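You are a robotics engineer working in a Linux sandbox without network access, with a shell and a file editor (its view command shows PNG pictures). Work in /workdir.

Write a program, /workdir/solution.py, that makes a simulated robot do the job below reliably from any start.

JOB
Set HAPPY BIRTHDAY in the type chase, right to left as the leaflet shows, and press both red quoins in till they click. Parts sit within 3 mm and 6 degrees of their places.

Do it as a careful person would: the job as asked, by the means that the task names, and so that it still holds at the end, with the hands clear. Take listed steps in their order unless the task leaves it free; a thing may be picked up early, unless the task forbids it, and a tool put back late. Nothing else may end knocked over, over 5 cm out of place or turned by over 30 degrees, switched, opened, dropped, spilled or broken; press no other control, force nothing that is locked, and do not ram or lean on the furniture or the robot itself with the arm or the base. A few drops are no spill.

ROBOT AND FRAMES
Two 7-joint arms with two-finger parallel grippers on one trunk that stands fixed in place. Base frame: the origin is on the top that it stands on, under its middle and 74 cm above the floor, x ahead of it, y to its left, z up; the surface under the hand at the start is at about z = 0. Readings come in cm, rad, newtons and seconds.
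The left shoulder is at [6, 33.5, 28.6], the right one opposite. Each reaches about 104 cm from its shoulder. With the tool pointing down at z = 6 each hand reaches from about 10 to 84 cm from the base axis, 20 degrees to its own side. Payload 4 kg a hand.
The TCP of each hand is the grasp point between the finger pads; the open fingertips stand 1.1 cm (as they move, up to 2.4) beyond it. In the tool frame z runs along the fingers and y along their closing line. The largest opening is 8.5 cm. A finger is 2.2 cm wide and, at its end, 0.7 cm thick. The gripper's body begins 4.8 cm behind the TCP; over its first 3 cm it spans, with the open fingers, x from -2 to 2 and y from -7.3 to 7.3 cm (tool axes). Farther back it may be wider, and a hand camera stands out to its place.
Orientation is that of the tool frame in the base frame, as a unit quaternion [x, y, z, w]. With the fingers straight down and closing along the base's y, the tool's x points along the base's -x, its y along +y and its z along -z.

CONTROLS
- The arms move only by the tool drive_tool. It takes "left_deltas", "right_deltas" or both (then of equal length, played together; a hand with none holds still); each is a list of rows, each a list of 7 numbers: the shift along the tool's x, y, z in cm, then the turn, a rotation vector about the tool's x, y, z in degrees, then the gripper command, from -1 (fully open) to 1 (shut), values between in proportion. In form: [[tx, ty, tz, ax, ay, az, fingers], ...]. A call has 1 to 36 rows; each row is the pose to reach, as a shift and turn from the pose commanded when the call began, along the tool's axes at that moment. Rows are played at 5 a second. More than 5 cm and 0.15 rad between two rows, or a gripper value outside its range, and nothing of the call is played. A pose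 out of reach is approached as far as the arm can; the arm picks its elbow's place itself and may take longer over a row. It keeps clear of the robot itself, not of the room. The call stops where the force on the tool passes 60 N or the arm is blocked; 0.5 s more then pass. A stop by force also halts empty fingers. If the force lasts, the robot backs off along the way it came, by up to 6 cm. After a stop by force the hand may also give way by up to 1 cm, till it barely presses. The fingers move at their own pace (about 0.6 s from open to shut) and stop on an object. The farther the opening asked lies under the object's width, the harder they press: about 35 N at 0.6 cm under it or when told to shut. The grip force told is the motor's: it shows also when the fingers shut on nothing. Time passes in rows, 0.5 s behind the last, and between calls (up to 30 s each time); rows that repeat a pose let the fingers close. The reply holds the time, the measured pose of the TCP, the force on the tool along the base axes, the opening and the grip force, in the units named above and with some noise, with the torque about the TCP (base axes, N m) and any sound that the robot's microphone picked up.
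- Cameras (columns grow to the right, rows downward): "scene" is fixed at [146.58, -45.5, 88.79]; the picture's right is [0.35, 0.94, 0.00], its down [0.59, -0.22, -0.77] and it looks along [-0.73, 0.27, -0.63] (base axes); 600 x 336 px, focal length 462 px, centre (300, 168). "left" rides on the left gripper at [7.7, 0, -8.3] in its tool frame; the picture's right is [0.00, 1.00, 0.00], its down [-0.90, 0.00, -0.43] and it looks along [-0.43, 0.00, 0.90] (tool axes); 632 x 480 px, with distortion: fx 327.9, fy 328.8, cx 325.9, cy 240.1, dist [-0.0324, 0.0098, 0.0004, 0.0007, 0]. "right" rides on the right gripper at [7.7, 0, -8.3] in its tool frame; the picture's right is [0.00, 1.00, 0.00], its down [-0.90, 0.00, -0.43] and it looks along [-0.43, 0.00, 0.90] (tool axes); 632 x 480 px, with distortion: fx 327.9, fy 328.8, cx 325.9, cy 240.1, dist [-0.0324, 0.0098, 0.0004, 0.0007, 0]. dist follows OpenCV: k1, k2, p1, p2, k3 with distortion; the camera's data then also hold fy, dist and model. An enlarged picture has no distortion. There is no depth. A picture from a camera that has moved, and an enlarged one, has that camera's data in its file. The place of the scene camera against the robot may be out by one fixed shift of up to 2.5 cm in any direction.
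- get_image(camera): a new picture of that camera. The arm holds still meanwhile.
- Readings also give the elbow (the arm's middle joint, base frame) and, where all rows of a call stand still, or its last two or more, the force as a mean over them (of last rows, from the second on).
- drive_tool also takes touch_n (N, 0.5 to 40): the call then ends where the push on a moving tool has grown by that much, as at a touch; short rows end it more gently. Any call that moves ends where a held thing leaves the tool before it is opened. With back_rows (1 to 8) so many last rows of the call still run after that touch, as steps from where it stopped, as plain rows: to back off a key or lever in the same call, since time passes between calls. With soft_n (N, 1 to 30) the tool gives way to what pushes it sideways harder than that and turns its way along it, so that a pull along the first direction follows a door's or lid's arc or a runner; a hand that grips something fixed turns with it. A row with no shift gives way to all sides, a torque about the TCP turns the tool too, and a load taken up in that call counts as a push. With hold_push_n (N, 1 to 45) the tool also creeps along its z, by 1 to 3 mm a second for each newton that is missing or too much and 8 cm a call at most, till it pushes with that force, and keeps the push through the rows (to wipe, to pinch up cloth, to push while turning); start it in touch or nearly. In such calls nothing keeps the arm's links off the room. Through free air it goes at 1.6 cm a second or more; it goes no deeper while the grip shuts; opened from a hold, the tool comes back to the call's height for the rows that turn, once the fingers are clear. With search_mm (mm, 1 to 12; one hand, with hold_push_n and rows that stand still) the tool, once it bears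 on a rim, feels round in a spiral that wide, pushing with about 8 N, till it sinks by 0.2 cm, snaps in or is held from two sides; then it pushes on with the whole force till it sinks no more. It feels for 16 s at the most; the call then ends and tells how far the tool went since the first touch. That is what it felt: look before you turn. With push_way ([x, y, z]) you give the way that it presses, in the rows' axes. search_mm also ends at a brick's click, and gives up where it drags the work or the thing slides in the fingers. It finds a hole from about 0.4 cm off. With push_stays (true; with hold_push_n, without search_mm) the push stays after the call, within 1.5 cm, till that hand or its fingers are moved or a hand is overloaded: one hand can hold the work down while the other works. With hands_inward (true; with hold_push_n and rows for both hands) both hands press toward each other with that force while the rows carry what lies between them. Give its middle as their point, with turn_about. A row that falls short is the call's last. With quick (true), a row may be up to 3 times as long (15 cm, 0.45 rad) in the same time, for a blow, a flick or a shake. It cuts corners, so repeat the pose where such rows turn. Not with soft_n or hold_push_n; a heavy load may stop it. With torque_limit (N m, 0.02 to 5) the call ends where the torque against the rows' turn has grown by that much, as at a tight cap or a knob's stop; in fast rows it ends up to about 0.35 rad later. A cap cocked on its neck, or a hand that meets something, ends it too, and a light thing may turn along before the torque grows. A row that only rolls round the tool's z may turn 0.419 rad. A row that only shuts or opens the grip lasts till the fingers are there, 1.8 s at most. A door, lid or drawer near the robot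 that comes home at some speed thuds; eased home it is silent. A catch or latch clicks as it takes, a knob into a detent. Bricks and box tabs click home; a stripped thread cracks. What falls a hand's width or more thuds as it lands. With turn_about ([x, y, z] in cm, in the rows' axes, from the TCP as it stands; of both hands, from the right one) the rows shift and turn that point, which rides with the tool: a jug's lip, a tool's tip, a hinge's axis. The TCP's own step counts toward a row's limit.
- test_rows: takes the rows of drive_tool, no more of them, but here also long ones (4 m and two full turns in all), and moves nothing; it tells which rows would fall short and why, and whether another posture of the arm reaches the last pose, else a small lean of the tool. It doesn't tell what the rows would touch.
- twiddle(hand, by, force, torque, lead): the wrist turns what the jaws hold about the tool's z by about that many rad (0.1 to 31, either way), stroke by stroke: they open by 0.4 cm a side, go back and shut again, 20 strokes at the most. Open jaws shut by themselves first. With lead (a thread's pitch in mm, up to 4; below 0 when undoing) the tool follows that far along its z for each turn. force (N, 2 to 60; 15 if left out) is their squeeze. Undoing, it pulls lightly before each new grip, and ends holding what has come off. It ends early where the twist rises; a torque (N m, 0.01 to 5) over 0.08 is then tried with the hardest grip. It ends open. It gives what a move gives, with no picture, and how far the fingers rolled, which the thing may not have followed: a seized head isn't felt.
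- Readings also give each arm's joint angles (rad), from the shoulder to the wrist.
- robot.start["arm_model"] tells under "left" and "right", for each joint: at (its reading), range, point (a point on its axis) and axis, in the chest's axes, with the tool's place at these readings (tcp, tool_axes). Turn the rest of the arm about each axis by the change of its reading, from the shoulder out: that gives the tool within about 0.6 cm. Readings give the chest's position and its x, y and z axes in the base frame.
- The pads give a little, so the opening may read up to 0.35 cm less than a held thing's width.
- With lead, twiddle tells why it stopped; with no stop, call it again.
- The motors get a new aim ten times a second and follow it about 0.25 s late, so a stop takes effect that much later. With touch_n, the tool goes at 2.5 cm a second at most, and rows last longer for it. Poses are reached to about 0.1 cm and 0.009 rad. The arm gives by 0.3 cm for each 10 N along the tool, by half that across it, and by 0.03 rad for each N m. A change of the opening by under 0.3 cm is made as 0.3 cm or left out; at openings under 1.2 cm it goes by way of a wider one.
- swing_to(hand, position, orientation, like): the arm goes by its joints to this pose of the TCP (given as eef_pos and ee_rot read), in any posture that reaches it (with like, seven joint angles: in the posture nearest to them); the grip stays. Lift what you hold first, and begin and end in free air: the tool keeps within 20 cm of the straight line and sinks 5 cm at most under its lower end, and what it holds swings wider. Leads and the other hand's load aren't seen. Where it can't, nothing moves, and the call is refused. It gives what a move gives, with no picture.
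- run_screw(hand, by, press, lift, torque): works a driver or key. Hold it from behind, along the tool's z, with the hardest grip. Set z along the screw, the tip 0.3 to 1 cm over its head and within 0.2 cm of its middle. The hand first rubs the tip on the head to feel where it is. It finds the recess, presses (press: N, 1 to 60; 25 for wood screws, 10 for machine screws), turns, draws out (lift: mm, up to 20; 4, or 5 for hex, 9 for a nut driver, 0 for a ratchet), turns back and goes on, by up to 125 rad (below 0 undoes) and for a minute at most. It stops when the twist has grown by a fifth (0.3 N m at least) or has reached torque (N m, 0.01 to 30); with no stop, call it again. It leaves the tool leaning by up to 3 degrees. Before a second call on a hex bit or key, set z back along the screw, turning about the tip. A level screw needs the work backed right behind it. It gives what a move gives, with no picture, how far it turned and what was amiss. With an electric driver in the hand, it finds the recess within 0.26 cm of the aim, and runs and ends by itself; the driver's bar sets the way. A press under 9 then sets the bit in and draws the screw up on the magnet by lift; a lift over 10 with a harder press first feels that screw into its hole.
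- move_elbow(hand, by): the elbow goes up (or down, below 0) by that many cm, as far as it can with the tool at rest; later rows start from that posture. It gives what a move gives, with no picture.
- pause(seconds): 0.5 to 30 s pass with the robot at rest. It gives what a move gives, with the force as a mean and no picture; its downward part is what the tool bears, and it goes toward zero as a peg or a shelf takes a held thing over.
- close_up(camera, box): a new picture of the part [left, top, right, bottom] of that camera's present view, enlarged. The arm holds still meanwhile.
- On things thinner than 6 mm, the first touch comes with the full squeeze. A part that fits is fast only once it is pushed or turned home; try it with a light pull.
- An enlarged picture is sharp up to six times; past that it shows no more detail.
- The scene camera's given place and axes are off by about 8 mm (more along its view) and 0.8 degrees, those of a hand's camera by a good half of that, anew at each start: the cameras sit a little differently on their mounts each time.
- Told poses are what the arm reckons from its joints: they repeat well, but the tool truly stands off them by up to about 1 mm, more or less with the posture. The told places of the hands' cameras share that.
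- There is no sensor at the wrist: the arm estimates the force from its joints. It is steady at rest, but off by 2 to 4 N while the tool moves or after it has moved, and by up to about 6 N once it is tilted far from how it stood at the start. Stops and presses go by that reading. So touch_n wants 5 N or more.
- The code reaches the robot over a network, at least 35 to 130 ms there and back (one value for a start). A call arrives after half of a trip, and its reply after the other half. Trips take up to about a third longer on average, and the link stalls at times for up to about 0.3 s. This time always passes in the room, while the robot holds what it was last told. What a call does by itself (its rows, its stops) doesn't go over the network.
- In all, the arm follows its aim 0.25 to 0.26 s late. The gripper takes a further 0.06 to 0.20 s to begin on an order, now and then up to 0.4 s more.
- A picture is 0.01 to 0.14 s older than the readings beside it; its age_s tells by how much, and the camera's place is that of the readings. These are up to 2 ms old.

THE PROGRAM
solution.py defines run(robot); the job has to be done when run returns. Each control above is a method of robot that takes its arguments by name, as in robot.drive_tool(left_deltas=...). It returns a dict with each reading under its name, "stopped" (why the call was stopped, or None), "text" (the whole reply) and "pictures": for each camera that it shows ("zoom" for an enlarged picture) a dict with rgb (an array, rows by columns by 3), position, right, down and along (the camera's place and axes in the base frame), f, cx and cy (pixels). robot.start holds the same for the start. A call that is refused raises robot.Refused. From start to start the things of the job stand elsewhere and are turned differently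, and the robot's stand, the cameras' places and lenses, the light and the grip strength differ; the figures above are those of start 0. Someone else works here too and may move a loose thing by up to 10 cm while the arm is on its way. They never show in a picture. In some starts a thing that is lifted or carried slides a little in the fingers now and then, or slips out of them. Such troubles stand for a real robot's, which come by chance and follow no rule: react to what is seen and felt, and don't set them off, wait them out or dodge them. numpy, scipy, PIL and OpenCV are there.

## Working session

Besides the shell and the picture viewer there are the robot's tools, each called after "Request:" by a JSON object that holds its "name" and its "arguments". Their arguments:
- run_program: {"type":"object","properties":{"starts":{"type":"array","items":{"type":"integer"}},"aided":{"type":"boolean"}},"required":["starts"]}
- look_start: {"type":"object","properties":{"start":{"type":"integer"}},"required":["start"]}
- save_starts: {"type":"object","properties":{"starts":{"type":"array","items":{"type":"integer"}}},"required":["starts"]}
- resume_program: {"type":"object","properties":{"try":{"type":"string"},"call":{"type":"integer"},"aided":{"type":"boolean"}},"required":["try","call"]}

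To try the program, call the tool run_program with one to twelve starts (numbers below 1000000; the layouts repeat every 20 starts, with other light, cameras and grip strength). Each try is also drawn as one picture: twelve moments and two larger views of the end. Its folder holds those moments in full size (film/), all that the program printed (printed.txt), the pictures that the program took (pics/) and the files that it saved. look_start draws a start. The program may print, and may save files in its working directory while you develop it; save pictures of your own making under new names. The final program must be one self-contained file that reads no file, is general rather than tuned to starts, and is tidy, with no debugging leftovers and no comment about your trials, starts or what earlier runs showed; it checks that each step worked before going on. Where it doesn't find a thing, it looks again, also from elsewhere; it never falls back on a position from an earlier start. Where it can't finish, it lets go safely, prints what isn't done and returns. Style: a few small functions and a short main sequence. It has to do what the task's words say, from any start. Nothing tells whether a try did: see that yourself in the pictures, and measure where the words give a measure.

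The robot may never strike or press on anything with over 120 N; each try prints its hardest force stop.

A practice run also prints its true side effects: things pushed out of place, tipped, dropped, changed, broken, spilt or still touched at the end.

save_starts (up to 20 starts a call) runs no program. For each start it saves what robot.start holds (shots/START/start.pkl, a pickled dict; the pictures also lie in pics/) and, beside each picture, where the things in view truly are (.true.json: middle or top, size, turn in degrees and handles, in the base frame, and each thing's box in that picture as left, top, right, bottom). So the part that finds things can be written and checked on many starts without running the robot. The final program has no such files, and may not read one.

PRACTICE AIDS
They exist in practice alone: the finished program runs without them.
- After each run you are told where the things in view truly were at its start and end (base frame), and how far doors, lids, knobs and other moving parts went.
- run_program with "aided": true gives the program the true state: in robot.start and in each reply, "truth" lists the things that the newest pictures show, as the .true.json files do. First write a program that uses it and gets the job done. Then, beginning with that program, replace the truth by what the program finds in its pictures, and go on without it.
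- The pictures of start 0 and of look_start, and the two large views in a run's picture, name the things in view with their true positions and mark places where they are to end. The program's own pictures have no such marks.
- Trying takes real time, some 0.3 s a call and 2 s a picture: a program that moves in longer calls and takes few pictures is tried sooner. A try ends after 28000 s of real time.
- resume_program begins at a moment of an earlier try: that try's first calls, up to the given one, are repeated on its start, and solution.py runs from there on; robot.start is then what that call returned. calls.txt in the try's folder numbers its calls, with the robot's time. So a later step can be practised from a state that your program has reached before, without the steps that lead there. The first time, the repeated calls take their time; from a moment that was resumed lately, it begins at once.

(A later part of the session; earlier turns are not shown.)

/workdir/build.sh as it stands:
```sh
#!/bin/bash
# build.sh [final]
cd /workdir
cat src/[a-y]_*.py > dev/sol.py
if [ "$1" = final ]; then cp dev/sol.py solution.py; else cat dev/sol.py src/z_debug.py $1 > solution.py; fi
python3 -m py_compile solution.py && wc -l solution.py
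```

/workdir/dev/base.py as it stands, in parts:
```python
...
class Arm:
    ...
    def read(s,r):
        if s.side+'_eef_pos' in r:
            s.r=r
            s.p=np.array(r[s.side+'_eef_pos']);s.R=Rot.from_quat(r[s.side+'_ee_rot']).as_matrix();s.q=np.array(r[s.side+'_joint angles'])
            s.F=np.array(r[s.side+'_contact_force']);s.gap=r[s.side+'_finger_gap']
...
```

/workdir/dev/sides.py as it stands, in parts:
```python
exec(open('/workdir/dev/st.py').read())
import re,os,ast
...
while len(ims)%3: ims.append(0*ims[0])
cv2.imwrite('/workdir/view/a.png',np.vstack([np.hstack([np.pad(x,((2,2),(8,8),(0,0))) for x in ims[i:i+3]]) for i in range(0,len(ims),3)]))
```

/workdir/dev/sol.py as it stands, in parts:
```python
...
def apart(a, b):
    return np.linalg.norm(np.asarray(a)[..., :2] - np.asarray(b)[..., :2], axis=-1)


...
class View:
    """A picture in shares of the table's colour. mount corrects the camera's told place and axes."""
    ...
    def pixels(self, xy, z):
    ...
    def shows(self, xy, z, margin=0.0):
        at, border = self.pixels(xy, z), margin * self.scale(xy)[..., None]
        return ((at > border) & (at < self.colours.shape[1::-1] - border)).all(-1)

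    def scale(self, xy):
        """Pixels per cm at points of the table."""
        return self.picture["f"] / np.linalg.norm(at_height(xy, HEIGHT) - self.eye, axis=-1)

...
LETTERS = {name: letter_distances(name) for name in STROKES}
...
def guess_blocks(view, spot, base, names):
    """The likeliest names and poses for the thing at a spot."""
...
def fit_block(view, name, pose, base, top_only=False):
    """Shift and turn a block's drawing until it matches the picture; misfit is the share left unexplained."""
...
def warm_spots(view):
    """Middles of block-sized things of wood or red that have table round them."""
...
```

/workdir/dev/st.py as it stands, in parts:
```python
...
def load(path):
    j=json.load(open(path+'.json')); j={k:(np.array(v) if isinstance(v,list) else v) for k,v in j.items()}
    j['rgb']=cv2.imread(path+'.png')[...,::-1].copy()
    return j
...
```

```bash
cd /workdir && cat src/f_job.py
```

```text
# ---------------------------------------------------------------- taking parts

# twist: the tool's yaw against the block's; shift: along the fingers' width; play: what the opening has to spare.
Grasp = namedtuple("Grasp", "arm twist lean shift play direct")
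HOVER, TIGHT_ROOM, FARTHEST_ACROSS = 4.8 * UP, -1.0, 17.0


def tool_pose(grasp, pose, base):
    """Where the tool is when it has this grasp on a block that stands at a pose."""
    yaw, slant = pose[2] + grasp.twist, abs(np.sin(grasp.lean))
    turn = tool_turn(yaw, grasp.lean)
    pinch = at_height(to_world(np.r_[pose[:2], yaw], np.array([grasp.shift, 0])), base + 1.8 + 0.1 * slant)
    return pinch - turn.apply(UP * (1.75 - 0.55 * slant)), turn


def span(grasp, part):
    return 2 * np.abs([np.sin(grasp.twist), np.cos(grasp.twist)]) @ part.half


def hover_posture(grasp, pose, base):
    """The posture above a grasp, if both it and the grasp are in reach."""
    position, turn = tool_pose(grasp, pose, base)
    if position[1] * np.sign(grasp.arm.shoulder[1]) < -FARTHEST_ACROSS:
        return None
    low, high = (grasp.arm.posture(at, turn) for at in (position, position + HOVER))
    return None if low is None or high is None or np.abs(high - low).max() > 0.6 else high


def is_clear(scene, grasp, part, gap=0.15, room=0.15):
    """Whether the hand, open and shut, keeps this gap from the other things and this room from the leaflet."""
    joints = grasp.arm.posture(*tool_pose(grasp, part.pose, part.base))
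    hands = (grasp.arm.balls(joints, span(grasp, part) + play) for play in (grasp.play, -0.2))
    return joints is not None and all(scene.clearance(*hand, but=part) > gap and scene.room(*hand) > room for hand in hands)


def setting_grasps(scene):
    """Upright grasps that reach the next part's place, with the fingers clear of the side that meets the line."""
    index, name, x = scene.next_part()
    back = 1.25 - WIDTHS[name] / 2
    grasps = [Grasp(arm, twist, 0.0, -back * np.cos(twist), play, True)
              for arm, twist, play in itertools.product(scene.arms, (0, np.pi), (1.1, 0.6))]
    return [grasp for grasp in grasps if hover_posture(grasp, scene.in_line(index, x), SLOT_FLOOR) is not None]


def fetching_grasps(scene):
    """Any grasps that will do to carry a part to a better place."""
    twists, leans = np.radians(range(0, 360, 15)), np.radians([0, 15, 30, 42, 52, 60, -15, -32])
    holds = (0, 1.2), (0, 0.6), (0.6, 0.6), (-0.6, 0.6), (1.0, 0.6), (-1.0, 0.6)
    return [Grasp(arm, twist, lean, shift, play, False)
            for arm, twist, lean, (shift, play) in itertools.product(scene.arms, twists, leans, holds)]


def ranked(scene, grasps, parts, room=0.15):
    """The pairs of grasp and part that are in reach and clear of other things, best first."""
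    choices = []
    for grasp, part in itertools.product(grasps, parts):
        joints = hover_posture(grasp, part.pose, part.base)
        if joints is not None:
            awkward = 3 * abs(np.sin(2 * grasp.twist)) + abs(grasp.lean) + (grasp.play < 1) + 1.5 * part.base
            awkward += 0 if grasp.direct else 2 * grasp.shift ** 2
            choices.append((effort(scene, grasp.arm, joints, part.pose) + awkward, grasp, part))
    choices.sort(key=lambda choice: choice[0])
    yield from ((grasp, part) for _, grasp, part in choices if is_clear(scene, grasp, part, room=room))


def hover_over(scene, wished, parts):
    """Go above a wished grasp on one of the parts, else above any other; that grasp and the part."""
    others = fetching_grasps(scene)
    for grasps, room in ((wished, 0.15), (others, 0.15), (others, TIGHT_ROOM)):
        for grasp, part in itertools.islice(ranked(scene, grasps, parts, room), 40):
            position, turn = tool_pose(grasp, part.pose, part.base)
            trial = np.r_[position, np.cos(2 * yaw_of(turn)), np.sin(2 * yaw_of(turn))]
            fresh = sum(np.linalg.norm(trial - earlier) < 0.6 for earlier in scene.tried) < 2
            if fresh and travel(scene, grasp.arm, hover_posture(grasp, part.pose, part.base)):
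                scene.tried.append(trial)
                grasp.arm.open_to(span(grasp, part) + 2.2)
                return grasp, part
    raise Trouble("no way was found to take the part")


def can_take(scene, grasp, part):
    arm = grasp.arm
    position, turn = tool_pose(grasp, part.pose, part.base)
    near = apart(position, arm.aim) < 3 and (turn * arm.turn.inv()).magnitude() < 0.3
    return near and is_clear(scene, grasp, part, 0.08, TIGHT_ROOM - 0.3) and arm.can_drive(position, turn)


def take(scene, grasp, part):
    """Go down from above a part, grip it and lift it; gently if it may be caught in the chase."""
    arm, opening = grasp.arm, span(grasp, part) + grasp.play
    position, turn = tool_pose(grasp, part.pose, part.base)
    arm.open_to(opening)
    arm.drive(position + 2 * UP, turn)
    if arm.drive(position, step=0.4, touch=7) and arm.position[2] > position[2] + 0.35:
        raise Trouble("the fingers met something on the way down")
    arm.open_to(0)
    askew = grasp.direct and abs(arm.gap - DEPTH) > 0.07
    if arm.gap < EMPTY_GAP or askew or part.base > 0 and arm.drive(arm.position + 1.5 * UP, step=0.25, touch=30):
        arm.open_to(opening)
        raise Trouble("the part couldn't be gripped and lifted")
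    arm.load = grasp, part
    scene.parts = [other for other in scene.parts if other is not part]
    arm.drive(position + HOVER)


def are_free(scene, spots, margin):
    """Which spots keep a margin from the chase and from the loose parts."""
    gaps = [outside(to_local(scene.chase, spots), CHASE_HALF)] + [apart(spots, part.pose) - 1.5 for part in scene.parts]
    return np.min(gaps, 0) > margin


def free_spots(scene):
    """Places of the table with room all round that haven't been tried yet, handiest first."""
    spots = MAP[::5, ::5][ndimage.distance_transform_edt(scene.table)[::5, ::5] * MAP_STEP > 4.5]
    spots = spots[are_free(scene, spots, 4.5) & (scene.visits(spots) == 0)]
    handy = np.abs(apart(spots, scene.arm.shoulder) - 50) < 17
    return spots[np.argsort(apart(spots, scene.arm.position) + 0.5 * apart(spots, scene.chase) + 100 * ~handy)]


def suits(scene, part):
    """Whether a part can go straight into the chase from where it stands or, if unread, be rolled any way."""
    needs = [setting_grasps(scene)] if part.name else [rolling_grasps(scene, part, twist) for twist in SIDES]
    return all(any(ranked(scene, grasps, [part])) for grasps in needs)


def put_down(scene):
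    """Put the held part on a free spot, if possible on one that suits what is to be done with it next."""
    arm, spots = scene.arm, free_spots(scene)[:120]
    grasp, part = arm.load
    for choosy, spot, twist in itertools.product((True, False), spots, (0, -0.4, 0.4, -0.9, 0.9, -1.6, 1.6, -2.4, 2.4)):
        moved = replace(part, pose=np.r_[spot, yaw_of(arm.turn) - grasp.twist + twist], base=0.0, misfit=1.0)
        joints = hover_posture(grasp, moved.pose, 0.0)
        if joints is None or choosy and not suits(scene, moved) or not is_clear(scene, grasp, moved):
            continue
        if travel(scene, arm, joints):
            scene.visited.append(spot)
            position, _ = tool_pose(grasp, moved.pose, 0.0)
            arm.drive(position + 3 * UP)
            if arm.drive(position - (0.1 if part.name else 1.0) * UP, step=0.4, touch=6):
                if arm.position[2] > position[2] + 1.8:
                    raise Trouble("something stood where the part was to be put down")
            arm.open_to(arm.gap + 1.4)
            scene.parts.append(moved)
            return arm.drive(position + HOVER)
    raise Trouble("no place was found to put the part down")


# ---------------------------------------------------------------- putting right what lies astray

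SIDES = np.arange(4) * QUARTER


def side_views(scene, stray):
    """Slanting views of as many sides of a thing as can be seen, by the twist toward each side."""
    views = {}
    for twist in SIDES:
        way = stray.pose[2] + twist
        if any(aim_camera(scene, stray.pose, 22, yaws=[yaw], leans=[lean]) for yaw, lean in ((way + np.pi, -0.45), (way, 1.0))):
            views[twist] = scene.arm.look()
    return views


def inked_side(views, stray):
    """The twist toward the side with the letter: the darkest one, or one that wasn't seen if the others are bare."""
    return min(SIDES, key=lambda twist: darkest_on_side(views[twist], stray, twist) if twist in views else 0.3)


def rolling_grasps(scene, stray, twist):
    """Leaning grasps on a lying block that bring one side up when they lean a quarter turn the other way."""
    shift = np.abs([np.cos(twist), np.sin(twist)]) @ stray.half - 0.45
    return [Grasp(arm, twist + back, np.radians(lean), shift * np.cos(back), 1.2, False)
            for arm, (back, lean) in itertools.product(scene.arms, ((0, 60), (np.pi, -30)))]


def pick_up_stray(scene, stray):
    """Take a thing that lies astray; where there is room, so that its top comes up as it is put down."""
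    scene.parts.remove(stray)
    rolling, heights = [], (0.8, 2.15) if stray.base else (-0.7, -0.4, -0.25, 0.8)
    if any(outside(to_local(part.pose, stray.pose[:2]), part.half) < 0.2 for part in scene.set_parts()):
        heights = heights[1:]
    if are_free(scene, stray.pose[:2], 3):
        rolling = rolling_grasps(scene, stray, inked_side(side_views(scene, stray), stray))
    grasp, part = hover_over(scene, rolling, [replace(stray, base=base) for base in heights])
    take(scene, grasp, part)
    if grasp in rolling:
        grasp.arm.load = grasp._replace(lean=grasp.lean - np.sign(grasp.lean) * QUARTER), part


def seek(scene):
    """Look at the least known thing or part of the table. Pick up what lies on the chase or still can't be read."""
    regions = MAP[::40, ::40][scene.table[::40, ::40]]
    places = [(1.5, spot) for spot in regions if scene.inside(spot) > 8 and spot[0] > 10]
    places += [(-np.inf if part.base else 0, part.pose) for part in scene.parts if not is_sure(part)]
    _, spot = min(places, key=lambda place: (place[0] + scene.visits(place[1]), apart(place[1], scene.arm.position)))
    stray = look_down(scene, spot)
    if stray and (stray.base or scene.visits(stray.pose) > 1):
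        pick_up_stray(scene, stray)


# ---------------------------------------------------------------- setting parts

SIDEWAYS = [(0, dy) for dy in (0, 0.1, -0.1, 0.2, -0.2, 0.05, -0.05, 0.3, -0.3)]
ALL_ROUND = sorted(itertools.product((0, -0.15, 0.15, -0.3, 0.3), (0, 0.1, -0.1)), key=np.linalg.norm)


def lower_into_slot(scene, grasp, index, x, nudges, above):
    """Feel the held part into the slot from some height above its seat, trying a little aside if it won't go."""
    arm = grasp.arm
    for dx, dy in nudges:
        seat, turn = tool_pose(grasp, scene.in_line(index, x + dx, arm.sideways + dy), SLOT_FLOOR)
        arm.drive(seat + (above + 0.2) * UP, turn)
        arm.drive(seat + above * UP + np.r_[(seat - arm.position)[:2], 0])
        arm.drive(np.r_[arm.aim[:2], seat[2] - 0.5], step=0.25, touch=7)
        if arm.position[2] < seat[2] + 0.65:
            arm.sideways += dy + spin(scene.chase[2])[:, 1] @ (arm.position - seat)[:2] / 2
            return x + dx
        arm.drive(np.r_[arm.aim[:2], seat[2] + above + 0.2])
    raise Trouble("the part didn't go into the slot")


def set_letter(scene, grasp, index, x):
    """Lower the held letter behind the line and slide it toward the arrow until they meet."""
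    arm = grasp.arm
    lower_into_slot(scene, grasp, index, x - 0.7, SIDEWAYS, 1.5)
    goal, _ = tool_pose(grasp, scene.in_line(index, x + 1.3), 0.0)
    way = at_height(spin(scene.chase[2])[:, 0], 0.0)
    arm.drive(arm.position + 0.15 * UP)
    arm.drive(arm.aim + way * (way @ (goal - arm.aim)), step=0.1, touch=6)
    return x


def set_quoin(scene, grasp, index):
    """Lower the held quoin into the middle of the gap that the letters leave."""
    return lower_into_slot(scene, grasp, index, (scene.ends()[index] - LINES[index].length / 2) / 2, ALL_ROUND, 2.5)


def press_quoin(scene, index):
    """Press on the line's quoin with shut fingers, harder and harder until it clicks."""
    arm = scene.arm
    for aside in (0.55, 0.85):
        if arm.clicked:
            return
        top = at_height(scene.in_line(index, aside - LINES[index].length / 2)[:2], SLOT_FLOOR + HEIGHT + FINGERTIP)
        arm.open_to(0)
        arm.drive(top + UP)
        arm.drive(top - 0.6 * UP, step=0.25, touch=6)
        while not arm.clicked and np.linalg.norm(arm.force) < 50 and arm.aim[2] > top[2] - 4.5:
            arm.drive(arm.aim - 0.2 * UP)
        arm.drive(top + HOVER)
    if not arm.clicked:
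        raise Trouble("the quoin didn't click")


def set_part(scene, grasp):
    """Carry the held part to the chase, set it, see that it stands there, and press it home if it is a quoin."""
    arm, (index, name, x) = grasp.arm, scene.next_part()
    joints = hover_posture(grasp, scene.in_line(index, x), SLOT_FLOOR)
    if joints is None or not travel(scene, arm, joints):
        raise Trouble("no way was found to the chase")
    if not measure_chase(scene, arm.look()):
        raise Trouble("the chase's edges weren't seen")
    arm.clicked = False
    x = set_quoin(scene, grasp, index) if name == QUOIN else set_letter(scene, grasp, index, x)
    arm.open_to(DEPTH + 1.0)
    arm.drive(arm.aim + HOVER)
    pose = seen_in_slot(arm.look(), Part(name, scene.in_line(index, x)))
    if pose is None:
        raise Trouble(f"the {name} isn't in its place")
    if name == QUOIN:
        press_quoin(scene, index)
    scene.lines[index].append(to_local(scene.chase, pose[:2])[0])


def bring(scene, name):
    """Hover over a part with this name, measure it afresh and take it; set it if it could be taken upright."""
    grasp, expected = hover_over(scene, setting_grasps(scene), [part for part in scene.parts if part.name == name])
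    fresh = observe(scene, grasp.arm.look(), expected.pose)
    expected.name = None
    part = next((part for part in fresh if part.name == name and can_take(scene, grasp, part)), None)
    if part:
        take(scene, grasp, part)
        if grasp.direct:
            set_part(scene, grasp)


# ---------------------------------------------------------------- the job

STEPS_FOR_A_PART = 60


def rise(arm):
    if arm.aim[2] < 9:
        arm.drive(np.r_[arm.aim[:2], 9.2])


def set_next_part(scene):
    """Work until the next part stands in its line. After a mishap, look where it happened and at the chase."""
    (_, name, _), count = scene.next_part(), len(scene.set_parts())
    scene.tried, scene.visited, places, reason = [], [], [], "it wasn't found"
    for _ in range(STEPS_FOR_A_PART):
        try:
            if places:
                rise(scene.arm)
            if scene.arm.load:
                put_down(scene)
            elif places:
                look_down(scene, places.pop(0))
            elif any(part.base for part in scene.parts) or all(part.name != name for part in scene.parts):
                seek(scene)
            else:
                bring(scene, name)
        except Trouble as trouble:
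            places, reason = [scene.arm.position, scene.chase], trouble
        if len(scene.set_parts()) > count:
            return
    raise Trouble(f"the {name} couldn't be set: {reason}")


def leave(scene):
    """Put down whatever is still held and move both arms out of the work."""
    with suppress(Trouble):
        rise(scene.arm)
        if scene.arm.load:
            put_down(scene)
    for arm in scene.arms:
        with suppress(Trouble):
            park(scene, arm)


def run(robot):
    scene = Scene(robot)
    names = [name for line in LINES for name in line.names]
    try:
        survey(scene)
        for arm in sorted(scene.arms, key=lambda arm: apart(arm.shoulder, scene.leaflet)):
            calibrate(scene, arm)
        for _ in names:
            set_next_part(scene)
    except (Trouble, robot.Refused) as trouble:
        print(f"Not done ({trouble}). Still to set:", *names[len(scene.set_parts()):])
    leave(scene)
```

```bash
cd /workdir && cat src/z_debug.py dev/drop.py dev/quoin.py dev/lg dev/st.py; ls runs dev; nproc
```

```text
# ======================================================== DEBUG HARNESS (not in the final program)
import time as _time, pickle as _pickle, traceback as _tb
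np.set_printoptions(precision=2, suppress=True, linewidth=200)
_S = {"n": 0, "clock": 0, "t0": _time.time(), "truth": [], "f": None, "lowers": 0}
def _log(*a, show=False):
    if _S["f"] is None: _S["f"] = open("log.txt", "w")
    line = f"[{_S['n']:4d} {_S['clock']:6.1f} {_time.time()-_S['t0']:5.0f}] " + " ".join(str(x).replace('np.float64', '') for x in a)
    _S["f"].write(line + "\n"); _S["f"].flush()
    if show: print(line[:200])
class _Cap(Exception): pass
class _Robot:
    def __init__(s, r): s.r = r; s.start = r.start; s.Refused = r.Refused
    def __getattr__(s, k):
        def call(**kw):
            _S["n"] += 1
            if _time.time() - _S["t0"] > _S.get("cap", 1500) or _S["n"] > 3000: raise _Cap()
            try: rep = getattr(s.r, k)(**kw)
            except s.r.Refused as e: _log("  REFUSED", k, kw.get("hand"), np.array(kw.get("position", 0)), str(e)[:200]); raise
            _S["clock"] = rep.get("clock", _S["clock"])
            if rep.get("truth") and k == "get_image": _S["truth"] = rep["truth"]
            ex = [l[:220] for l in rep["text"].split("\n") if not l.startswith(("left", "right", "chest", "clock")) and "changed by as much" not in l and "every row is in reach" not in l]
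            if ex and k not in ("get_image", "close_up"): _log("  TEXT", k, ex)
            return rep
        return call
def _short(x):
    if isinstance(x, Part): return f"{x.name}{np.r_[x.pose[:2], np.degrees(wrap(x.pose[2]))]}b{x.base}m{x.misfit:.2f}"
    if isinstance(x, Arm): return x.side
    if isinstance(x, Grasp): return f"G({x.arm.side} tw{np.degrees(x.twist):.0f} ln{np.degrees(x.lean):.0f} sh{x.shift:.2f} pl{x.play} {'direct' if x.direct else 'fetch'})"
    if isinstance(x, (Scene, View)): return ""
    if isinstance(x, (tuple, list)): return "(" + " ".join(map(_short, x[:20])) + ")"
    if isinstance(x, float): return f"{x:.2f}"
    return str(x)
def _trace(name, after=None, args=True):
    if name not in globals(): return
    f = globals()[name]
    def g(*a, **k):
        if args: _log(">", name, *map(_short, a))
        r = f(*a, **k)
        if after: _log("<", name, _short(r), after(*a))
        return r
    globals()[name] = g
_drive, _swing = Arm.drive, Arm.swing
def _d(s, position, turn=None, step=2.0, touch=None):
    try:
        r = "?"; r = _drive(s, position, turn, step, touch); return r
    finally: _log("    drive", s.side[0], position, "at", s.position - position, "F", s.force, "gap", s.gap, "TOUCH" if r is True else "", f"t{touch}" if touch else "")
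def _s(s, joints):
    try: return _swing(s, joints)
    finally: _log("    swing", s.side[0], s.aim, "err", s.position - s.aim, "q", s.joints, "gap", s.gap, "F", s.force)
Arm.drive, Arm.swing = _d, _s
def _things():
    t = _S["truth"]; return t["things"] if isinstance(t, dict) else t
def _near(p, r):
    return [(t["name"].replace("wooden letter ", ""), t["centre"], t["yaw"], t["tilt"]) for t in _things() if apart(t["centre"], p) < r]
def _held(sc):
    arm = sc.arm
    if not _S["truth"] or not arm.load: return ""
    g, p = arm.load
    t = [t for t in _things() if t["centre"][2] > 4.5 and "leaf" not in t["name"]]
    if not t: return "HELD? none"
    d = np.array(t[0]["centre"]) - arm.position
    d = np.r_[to_local(np.r_[0, 0, yaw_of(arm.turn)], d[:2]) + [g.shift, 0], d[2] + 2.39 + .13 * (p.name == QUOIN)]
    return f"HELD {p.name} off {d} yaw {t[0]['yaw']} tilt {t[0]['tilt']}"
_trace("survey", lambda sc: f"chase {sc.chase} leaflet {sc.leaflet} table {MAP[sc.table].min(0)} {MAP[sc.table].max(0)} " + " ".join(str(p.pose[:2]) for p in sc.parts))
_trace("calibrate", lambda sc, arm: f"{sc.chase} {arm.mount[:3]} {np.degrees(arm.mount[3:])}")
_trace("measure_chase", lambda sc, v: f"{sc.chase[:2]} {np.degrees(sc.chase[2]):.2f} {_held(sc)}", False)
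_trace("hover_over", lambda *a: "", False)
_trace("lower_into_slot", lambda sc, g, i, x, *a: f"asked {x:.2f} sideways {g.arm.sideways:.2f}", False)
_trace("set_part", lambda sc, *a: f"ends {np.array(sc.ends())}")
for _n in ("put_down", "press_quoin", "bring", "aim_camera", "seek", "pick_up_stray", "take", "leave"): _trace(_n)
_trace("read_block", lambda *a: "", False)
_trace("darkest_on_side", lambda *a: "", False)
_trace("look_down", lambda sc, spot: " ".join(_short(p) + str(2 * p.half) for p in sc.parts if not is_sure(p)) + f" TRUE {_near(spot, 4) if _S['truth'] else ''}", False)
_fit = fit_block
def fit_block(*a, **k):
    r = _fit(*a, **k)
    if k.get("top_only"): _log("  verify", _short(r), r.pose - a[2])
    return r
def _trouble(s, *a):
    Exception.__init__(s, *a)
    sc = _S.get("scene"); _log("TROUBLE", *a, sc.arm.position if sc else "", show=True)
    if sc:
        robots = [arm.robot for arm in sc.arms]
        for arm in sc.arms: arm.robot = None
        state = dict(sc.__dict__, arms=[dict(arm.__dict__, load=None) for arm in sc.arms], arm=sc.arms.index(sc.arm), parts=[p.__dict__ for p in sc.parts])
        _pickle.dump(state, open(f"state{_S['n']}.pkl", "wb"))
        for arm, r in zip(sc.arms, robots): arm.robot = r
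    if sc and _S["truth"] and "slip" in str(a):
        sc.arm.robot.pause(seconds=1.0); sc.arm.robot.get_image(camera="scene"); _log("  TRUTH", [t for t in _near(sc.arm.position, 99) if t[3] > 3 or 2.1 < t[1][2] < 9 or apart(t[1], sc.arm.position) < 5], show=True)
Trouble.__init__ = _trouble
_init = Scene.__init__
def _i(s, robot): _init(s, robot); _S["scene"] = s
Scene.__init__ = _i
_run = run
def run(robot):
    try: _run(_Robot(robot))
    except _Cap: _log("CAP", show=True)
    except Exception: _log(_tb.format_exc()); raise
    _log("END", [len(l) for l in _S["scene"].lines], show=True)

# ---- practice only: drop parts on purpose
_set_part, _dropped, _P = set_part, set(), 0.55
def set_part(scene, grasp):
    arm = grasp.arm
    if "rng" not in _S: _S["rng"] = np.random.default_rng(int(abs(arm.robot.start["left_eef_pos"][0] * 1000)) + 7)
    rng, key = _S["rng"], tuple(map(len, scene.lines))
    if key in _dropped or (_dropped.add(key) or rng.random() > _P): return _set_part(scene, grasp)
    index, name, x = scene.next_part()
    travel(scene, arm, hover_posture(grasp, scene.in_line(index, x), SLOT_FLOOR))
    u = rng.random()
    if u < 0.35: xy = arm.aim[:2] + rng.normal(0, 0.6, 2)
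    elif u < 0.7: xy = to_world(scene.chase, rng.uniform(-1, 1, 2) * CHASE_HALF)
    else: xy = to_world(scene.chase, rng.uniform(-1, 1, 2) * (CHASE_HALF + 4))
    v = rng.normal(0, 0.8, 2) * (u > 0.2)
    turn = arm.turn * Rot.from_rotvec(rng.normal(0, 1, 3) * [0.1, 0.2, 0.25] * (u > 0.2))
    if not arm.can_drive(np.r_[xy - 3 * v, 9.1], turn): return _set_part(scene, grasp)
    arm.drive(np.r_[xy - 3 * v, 9.1], turn)
    s = arm.turn.inv().apply(np.r_[v, 0])
    rows = [[*(s * k).tolist(), 0, 0, 0, 1 if k < 2 else -0.1] for k in range(1, 7)]
    arm.note(arm.robot.drive_tool(**{arm.side + "_deltas": rows}))
    arm.aim, arm.opening, arm.load = arm.position, 4.7, None
    _log("DROP", name, "at", to_local(scene.chase, xy))
    raise Trouble("the part slipped out of the fingers (on purpose)")

# ---- practice only: roll the quoin over before it is set
_next = set_next_part
def set_next_part(scene):
    index, name, x = scene.next_part()
    if name != QUOIN: return _next(scene)
    scene.tried, scene.visited = [], []
    while all(p.name != QUOIN for p in scene.parts): seek(scene)
    part = min((p for p in scene.parts if p.name == QUOIN), key=lambda p: apart(p.pose, scene.chase))
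    grasp, part = hover_over(scene, [], [part])
    part = [p for p in observe(scene, grasp.arm.look(), part.pose) if p.name == QUOIN][0]
    take(scene, grasp, part); part.name = None; put_down(scene)
    rolls = 1 + (scene.leaflet[0] > 57)
    for k in range(rolls):
        stray = scene.parts.pop()
        stray.half = stray.half + 0.15
        rolling = rolling_grasps(scene, stray, 0.0)
        grasp, part = hover_over(scene, rolling, [replace(stray, base=b) for b in (-0.4, -0.25)])
        take(scene, grasp, part)
        if grasp in rolling: grasp.arm.load = grasp._replace(lean=grasp.lean - np.sign(grasp.lean) * QUARTER), part
        put_down(scene)
        moved = scene.parts[-1]
        look_down(scene, moved.pose)
        r = min(scene.parts, key=lambda p: apart(p.pose, moved.pose))
        _log("ROLLED", k, _short(r), _near(moved.pose, 3), show=True)
        moved.pose[:2] = r.pose[:2]; moved.half = np.array([1.0, 1.2])
        side_views(scene, moved)
        scene.parts = [p for p in scene.parts if apart(p.pose, moved.pose) > 2] + [moved]
    moved.name = QUOIN
    for p in scene.parts:
        if p.name == QUOIN and p is not moved: p.name = "E"
    try:
        for _ in range(6):
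            if scene.arm.load: put_down(scene)
            elif len(scene.lines[index]) < len(LINES[index].names): bring(scene, QUOIN)
    except Trouble: rise(scene.arm)
    scene.arm.look()
    _log("QUOIN", index, "clicked", scene.arm.clicked, _near(scene.in_line(index, x), 1.5), show=True)
    raise _Cap()
#!/bin/bash
# lg RUN [all]: filtered log
f=$(ls /workdir/runs/$1*/log.txt /workdir/runs/$1*/*/log.txt 2>/dev/null | head -1)
if [ -n "$2" ]; then cut -c1-220 $f; else grep -v "  drive \|  swing \|read_block" $f | cut -c1-220; fi
import pickle,time,sys,json,glob
exec(open('/workdir/dev/sol.py').read())
np.set_printoptions(precision=2,suppress=True,linewidth=160)
def load(path):
    j=json.load(open(path+'.json')); j={k:(np.array(v) if isinstance(v,list) else v) for k,v in j.items()}
    j['rgb']=cv2.imread(path+'.png')[...,::-1].copy()
    return j
def state(path):
    d=pickle.load(open(path,'rb')); sc=Scene.__new__(Scene); sc.__dict__.update(d)
    sc.arms=[]
    for a in d['arms']:
        arm=Arm.__new__(Arm); arm.__dict__.update(a); sc.arms.append(arm)
    sc.arm=sc.arms[d['arm']]; sc.parts=[Part(**p) for p in d['parts']]
    return sc
dev:
ba.py
base.py
blocks0.pkl
cal0.pkl
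chase0.pkl
col.py
drop.py
e1.py
e2.py
e3.py
e4.py
e5.py
e6.py
e7.py
e8.py
glyph.py
ik.py
lf.py
lg
lib.py
m.py
mont.py
quoin.py
sides.py
sol.py
st.py
strays.py
t1.py
t2.py
t3.py
t4.py
t5.py
t_find.py
t_q.py
t_read.py
tab.py
x1.py
z.py

runs:
003_start8
004_start0
005_start0
006_start0
007_start0
008_start0
009_start0
010_start0
011_start20
012_start20
013_start20
014_start20
015_start20
016_start20
017_start0
017_start4
018_start1
018_start11
018_start16
018_start19
018_start2
018_start3
018_start5
018_start9
019_start0
019_start10
019_start12
019_start13
019_start14
019_start15
019_start16
019_start17
019_start4
019_start6
019_start7
019_start8
020_start1
020_start10
020_start15
020_start19
020_start4
020_start7
021_start10
021_start15
021_start18
021_start7
022_start10
022_start15
022_start18
022_start27
2
```

```bash
cd /workdir && cp -r src old/src_022 && ./build.sh final
```

```text
1173 solution.py
```

Request:
{"name": "run_program", "arguments": {"starts": [100,104]}}

```text
start 100: the program ran to its end; ended at 665 s after 456 calls; force stops 0; side effects: none; picture: runs/023_start100/film.png
truly, at the start (base frame, cm): wooden letter h block middle [53.6, -17.4, 1.2], turned 104.0 degrees; wooden letter a block middle [60.6, -16.0, 1.2], turned 124.0 degrees; wooden letter p block middle [64.0, 5.0, 1.2], turned 53.0 degrees; wooden letter p block middle [50.2, 5.9, 1.2], turned -25.0 degrees; wooden letter y block middle [77.7, 8.6, 1.2], turned 82.0 degrees; wooden letter b block middle [79.6, -13.1, 1.2], turned -168.0 degrees; wooden letter i block middle [35.6, -16.1, 1.2], turned 114.0 degrees; wooden letter r block middle [92.4, -6.4, 1.2], turned -128.0 degrees; wooden letter t block middle [41.2, -23.3, 1.2], turned -17.0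 degrees; wooden letter h block middle [57.0, 10.3, 1.2], turned -163.0 degrees; wooden letter d block middle [17.3, -1.0, 1.2], turned -176.0 degrees; wooden letter a block middle [41.9, -3.1, 1.2], turned -6.0 degrees; wooden letter y block middle [29.2, 8.4, 1.2], turned 34.0 degrees; red quoin middle [71.9, 1.3, 1.0], turned -169.0 degrees; red quoin middle [77.8, -30.4, 1.0], turned -63.0 degrees; type leaflet middle [55.7, 25.5, 13.3], turned 4.0 degrees
truly, at the end (base frame, cm): wooden letter h block middle [59.7, -3.2, 2.0], turned 0.0 degrees; wooden letter a block middle [52.1, -8.8, 2.0], turned 0.0 degrees; wooden letter p block middle [54.3, -3.2, 2.0], turned 1.0 degrees; wooden letter p block middle [55.9, -3.2, 2.0], turned 1.0 degrees; wooden letter y block middle [50.0, -8.8, 2.0], turned 0.0 degrees; wooden letter b block middle [62.2, -8.8, 2.0], turned 0.0 degrees; wooden letter i block middle [60.8, -8.8, 2.0], turned 0.0 degrees; wooden letter r block middle [59.4, -8.8, 2.0], turned 0.0 degrees; wooden letter t block middle [57.7, -8.8, 2.0], turned 0.0 degrees; wooden letter h block middle [55.9, -8.8, 2.0], turned 0.0 degrees; wooden letter d block middle [54.0, -8.8, 2.0], turned 0.0 degrees; wooden letter a block middle [57.8, -3.2, 2.0], turned 0.0 degrees; wooden letter y block middle [52.4, -3.2, 2.0], turned 0.0 degrees; red quoin middle [50.4, -3.2, 1.8], turned -180.0 degrees; red quoin middle [47.9, -8.8, 1.8], turned -180.0 degrees; type leaflet middle [55.7, 25.5, 13.3], turned 4.0 degrees

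start 104: the program ran to its end; ended at 682 s after 395 calls; force stops 0; side effects: none; picture: runs/023_start104/film.png
truly, at the start (base frame, cm): wooden letter h block middle [43.9, -16.0, 1.2], turned 46.0 degrees; wooden letter a block middle [39.7, -28.2, 1.2], turned 143.0 degrees; wooden letter p block middle [18.7, -14.4, 1.2], turned -128.0 degrees; wooden letter p block middle [34.1, 28.5, 1.2], turned -134.0 degrees; wooden letter y block middle [17.5, -9.7, 1.2], turned -136.0 degrees; wooden letter b block middle [34.6, -29.3, 1.2], turned 78.0 degrees; wooden letter r block middle [8.6, -11.5, 1.2], turned -4.0 degrees; wooden letter t block middle [34.7, 11.3, 1.2], turned -41.0 degrees; wooden letter h block middle [20.7, -36.7, 1.2], turned -129.0 degrees; wooden letter d block middle [16.1, 16.3, 1.2], turned 143.0 degrees; wooden letter a block middle [11.0, 5.3, 1.2], turned -7.0 degrees; wooden letter y block middle [22.6, 12.2, 1.2], turned 27.0 degrees; red quoin middle [14.0, -16.2, 1.0], turned -109.0 degrees; red quoin middle [14.3, -28.9, 1.0], turned -109.0 degrees; type leaflet middle [59.7, -4.1, 13.3], turned -91.0 degrees; wooden letter n block middle [22.8, 18.7, 1.2], turned -91.0 degrees
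truly, at the end (base frame, cm): wooden letter h block middle [31.8, -14.7, 2.0], turned -90.0 degrees; wooden letter a block middle [39.7, -28.2, 1.2], turned 143.0 degrees; wooden letter p block middle [31.8, -10.9, 2.0], turned -90.0 degrees; wooden letter p block middle [31.8, -9.3, 2.0], turned -90.0 degrees; wooden letter y block middle [31.8, -7.5, 2.0], turned -90.0 degrees; wooden letter b block middle [26.2, -17.2, 2.0], turned -90.0 degrees; wooden letter i block middle [16.1, 27.3, 1.2], turned 161.0 degrees; wooden letter r block middle [8.6, -11.5, 1.2], turned -4.0 degrees; wooden letter t block middle [34.7, 11.3, 1.2], turned -41.0 degrees; wooden letter h block middle [20.7, -36.7, 1.2], turned -129.0 degrees; wooden letter d block middle [16.1, 16.3, 1.2], turned 143.0 degrees; wooden letter a block middle [31.8, -12.8, 2.0], turned -90.0 degrees; wooden letter y block middle [22.6, 12.2, 1.2], turned 27.0 degrees; red quoin middle [31.8, -5.4, 1.8], turned -90.0 degrees; red quoin middle [14.3, -28.9, 1.0], turned -109.0 degrees
Not done (the I couldn't be set: it wasn't found). Still to set: I R T H D A Y quoin
```

```bash
cd /workdir; ls runs/023_start104 runs/023_start104/pics | head -60; ls runs/023_start104/pics | wc -l; tail -30 runs/023_start104/calls.txt | cut -c1-200
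```

```text
runs/023_start104:
calls.txt
film
film.png
pics
printed.txt
solution.py

runs/023_start104/pics:
000_left.json
000_left.png
000_right.json
000_right.png
000_scene.json
000_scene.png
004_right.json
004_right.png
007_left.json
007_left.png
009_right.json
009_right.png
011_left.json
011_left.png
016_right.json
016_right.png
018_right.json
018_right.png
021_right.json
021_right.png
023_right.json
023_right.png
028_left.json
028_left.png
030_left.json
030_left.png
033_left.json
033_left.png
035_left.json
035_left.png
037_left.json
037_left.png
038_zoom.json
038_zoom.png
039_zoom.json
039_zoom.png
040_zoom.json
040_zoom.png
041_zoom.json
041_zoom.png
043_zoom.json
043_zoom.png
044_zoom.json
044_zoom.png
048_right.json
048_right.png
049_zoom.json
049_zoom.png
050_zoom.json
050_zoom.png
051_zoom.json
302
366 625.0 s swing_to
367 625.1 s get_image
368 627.4 s swing_to
369 627.5 s get_image
370 630.0 s swing_to
371 630.1 s get_image
372 636.7 s swing_to
373 639.0 s swing_to
374 639.0 s get_image
375 639.2 s close_up
376 642.1 s swing_to
377 642.2 s get_image
378 644.8 s swing_to
379 644.9 s get_image
380 647.6 s swing_to
381 647.7 s get_image
382 650.1 s swing_to
383 650.2 s get_image
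384 654.8 s swing_to
385 657.6 s swing_to
386 657.7 s get_image
387 661.8 s swing_to
388 661.9 s get_image
389 662.0 s close_up
390 671.4 s swing_to
391 672.4 s drive_tool
392 672.7 s get_image
393 672.8 s close_up
394 674.0 s drive_tool
395 682.4 s swing_to
```

View /workdir/runs/023_start104/film.png

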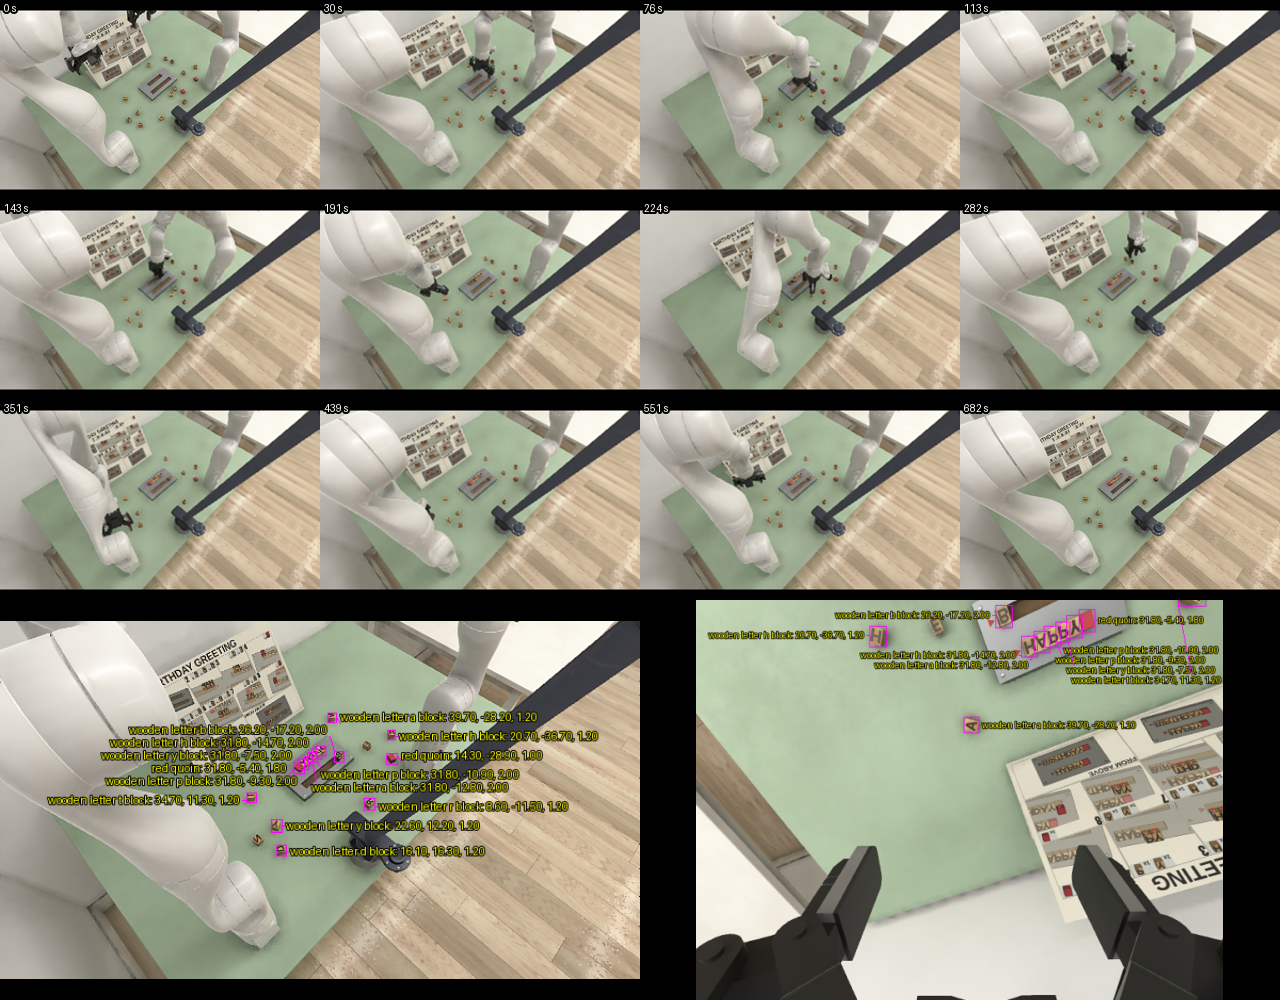

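```bash
cd /workdir && cat dev/m.py && cat > dev/where.py <<'EOF'
# where.py RUN x y : crops of all pictures of a run that show a spot
exec(open('/workdir/dev/st.py').read())
run, spot = sys.argv[1], np.array([float(sys.argv[2]), float(sys.argv[3])])
tiles=[]
for f in sorted(glob.glob(f'/workdir/runs/{run}/pics/*.png')):
    if 'scene' in f: continue
    p=load(f[:-4]); v=View(p,np.zeros(6))
    if not v.shows(spot,1.0,0.5): continue
    u=v.pixels(spot,1.0); s=v.scale(spot)
    r=int(6*s)
    im=cv2.copyMakeBorder(p['rgb'][...,::-1],r,r,r,r,cv2.BORDER_CONSTANT)
    c=im[int(u[1]):int(u[1])+2*r,int(u[0]):int(u[0])+2*r]
    c=cv2.resize(c,(160,160))
    sp=[q for q in warm_spots(v) if apart(q,spot)<3] if 'zoom' not in f else []
    cv2.putText(c,f.split('/')[-1][:-4]+f' {s:.0f}'+(' *' if sp else ''),(2,12),0,0.4,(0,0,255),1)
    tiles.append(c)
print(len(tiles))
tiles=tiles[:48]
while len(tiles)%8: tiles.append(np.zeros_like(tiles[0]))
cv2.imwrite('/workdir/view/a.png',np.vstack([np.hstack(tiles[i:i+8]) for i in range(0,len(tiles),8)]))
EOF
python3 dev/where.py 023_start104 16.1 27.3
```

```text
import cv2,numpy as np,sys
# montage: m.py out cols scale files...
out,cols,sc=sys.argv[1],int(sys.argv[2]),float(sys.argv[3]);fs=sys.argv[4:]
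ims=[]
for f in fs:
    im=cv2.imread(f); c=np.zeros((480,632,3),np.uint8); k=min(632/im.shape[1],480/im.shape[0]); im=cv2.resize(im,None,fx=k,fy=k); c[:im.shape[0],:im.shape[1]]=im[:480,:632]
    c=cv2.resize(c,None,fx=sc,fy=sc,interpolation=cv2.INTER_AREA if sc<1 else cv2.INTER_CUBIC)
    cv2.putText(c,f.split('/')[-1][:-4],(4,14),0,.5,(0,255,255),1);ims.append(c)
while len(ims)%cols: ims.append(np.zeros_like(ims[0]))
cv2.imwrite('/workdir/view/'+out+'.png',np.vstack([np.hstack(ims[i:i+cols]) for i in range(0,len(ims),cols)]))
51
```

View /workdir/view/a.png

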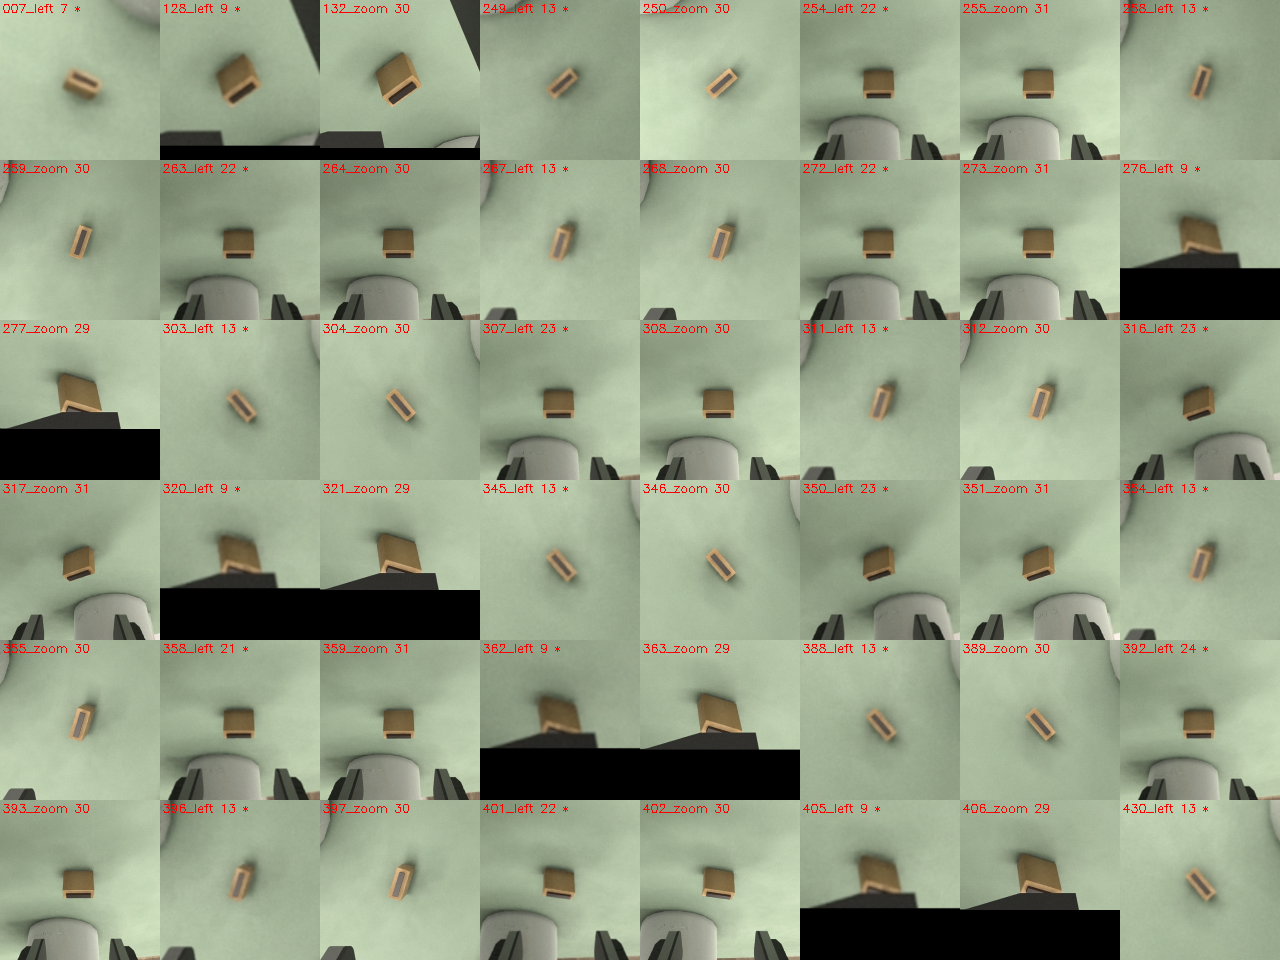

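```bash
cd /workdir && cat > dev/t6.py <<'EOF'
exec(open('/workdir/dev/st.py').read())
run='023_start104'; spot=np.array([16.1,27.3])
for a,b in ((249,250),(254,255),(258,259),(263,264),(267,268),(272,273),(316,317),(350,351),(401,402)):
    v=View(load(f'runs/{run}/pics/{a}_left'),np.zeros(6)); z=View(load(f'runs/{run}/pics/{b}_zoom'),np.zeros(6),v.white)
    sp=[q for q in warm_spots(v) if apart(q,spot)<3][0]
    g=guess_blocks(z,sp,0,LETTERS)
    f=[fit_block(z,n,p,0) for n,p in g]
    t=fit_block(z,'I',np.r_[spot,np.radians(161)],0)
    print(a,sp,v.eye,[(p.name,round(p.misfit,2),round(np.degrees(p.pose[2]))) for p in f],'true',t.misfit,t.pose)
EOF
python3 dev/t6.py; sed -n 215,260p runs/023_start104/calls.txt | cut -c1-100
```

```text
249 [16.44 27.24] [16.39 27.69 27.08] [('I', np.float64(0.03), 161), ('I', np.float64(0.03), 341), ('P', np.float64(0.48), 339), ('P', np.float64(0.5), 159), ('R', np.float64(0.51), 340)] true 1.0 [16.06 27.22  2.79]
254 [15.86 27.76] [27.16 23.56 10.92] [('P', np.float64(0.28), 101), ('R', np.float64(0.33), 96), ('E', np.float64(0.35), 108), ('P', np.float64(0.37), 45), ('R', np.float64(0.32), 47)] true 1.0 [16.29 27.37  2.82]
258 [16.3  27.41] [16.18 27.53 27.05] [('I', np.float64(0.03), 161), ('I', np.float64(0.03), 341), ('P', np.float64(0.49), 159), ('P', np.float64(0.49), 339), ('R', np.float64(0.51), 160)] true 0.026765914854082182 [16.13 27.13  2.81]
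263 [15.92 27.88] [27.17 23.63 10.9 ] [('P', np.float64(0.28), 102), ('R', np.float64(0.34), 97), ('E', np.float64(0.37), 107), ('E', np.float64(0.36), 214), ('P', np.float64(0.37), 45)] true 1.0 [16.31 27.37  2.81]
267 [16.5 27.4] [22.05 32.2  27.02] [('I', np.float64(0.03), 161), ('I', np.float64(0.03), 341), ('P', np.float64(0.45), 158), ('E', np.float64(0.47), 161), ('R', np.float64(0.48), 155)] true 0.025964152292480572 [16.27 27.17  2.8 ]
272 [15.84 27.92] [27.76 23.34 10.87] [('P', np.float64(0.28), 102), ('R', np.float64(0.35), 96), ('E', np.float64(0.35), 106), ('P', np.float64(0.37), 45), ('R', np.float64(0.33), 47)] true 1.0 [16.31 27.37  2.8 ]
316 [16.21 28.05] [23.73 18.57 10.91] [('E', np.float64(0.26), 184), ('T', np.float64(0.3), 12), ('B', np.float64(0.3), 195), ('E', 1.0, 6), ('R', np.float64(0.33), 17)] true 1.0 [16.27 27.44  2.92]
350 [16.08 27.9 ] [23.78 18.6  10.88] [('E', np.float64(0.27), 184), ('T', np.float64(0.3), 11), ('B', np.float64(0.29), 196), ('P', 1.0, 13), ('R', np.float64(0.34), 17)] true 1.0 [16.24 27.48  2.92]
401 [15.86 27.75] [28.36 26.5  10.9 ] [('P', np.float64(0.23), 117), ('E', np.float64(0.31), 122), ('R', np.float64(0.31), 113), ('B', np.float64(0.33), 114), ('T', np.float64(0.36), 118)] true 1.0 [16.31 27.35  2.87]
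215 336.7 s drive_tool
216 336.7 s get_image
217 339.9 s swing_to
218 341.3 s drive_tool
219 341.4 s get_image
220 341.6 s close_up
221 351.3 s swing_to
222 352.5 s drive_tool
223 352.6 s get_image
224 352.7 s close_up
225 361.9 s swing_to
226 363.1 s drive_tool
227 363.2 s get_image
228 363.4 s close_up
229 372.7 s swing_to
230 373.8 s drive_tool
231 373.9 s get_image
232 374.0 s close_up
233 382.4 s swing_to
234 383.6 s drive_tool
235 383.7 s get_image
236 383.8 s close_up
237 392.2 s swing_to
238 393.4 s drive_tool
239 393.5 s get_image
240 393.6 s close_up
241 396.2 s swing_to
242 397.4 s drive_tool
243 397.5 s get_image
244 397.6 s close_up
245 400.4 s swing_to
246 400.5 s get_image
247 402.8 s swing_to
248 402.9 s get_image
249 405.2 s swing_to
250 405.3 s get_image
251 412.0 s swing_to
252 414.4 s swing_to
253 415.8 s drive_tool
254 415.8 s get_image
255 416.0 s close_up
256 419.0 s swing_to
257 419.1 s get_image
258 421.7 s swing_to
259 421.8 s get_image
260 424.4 s swing_to
```

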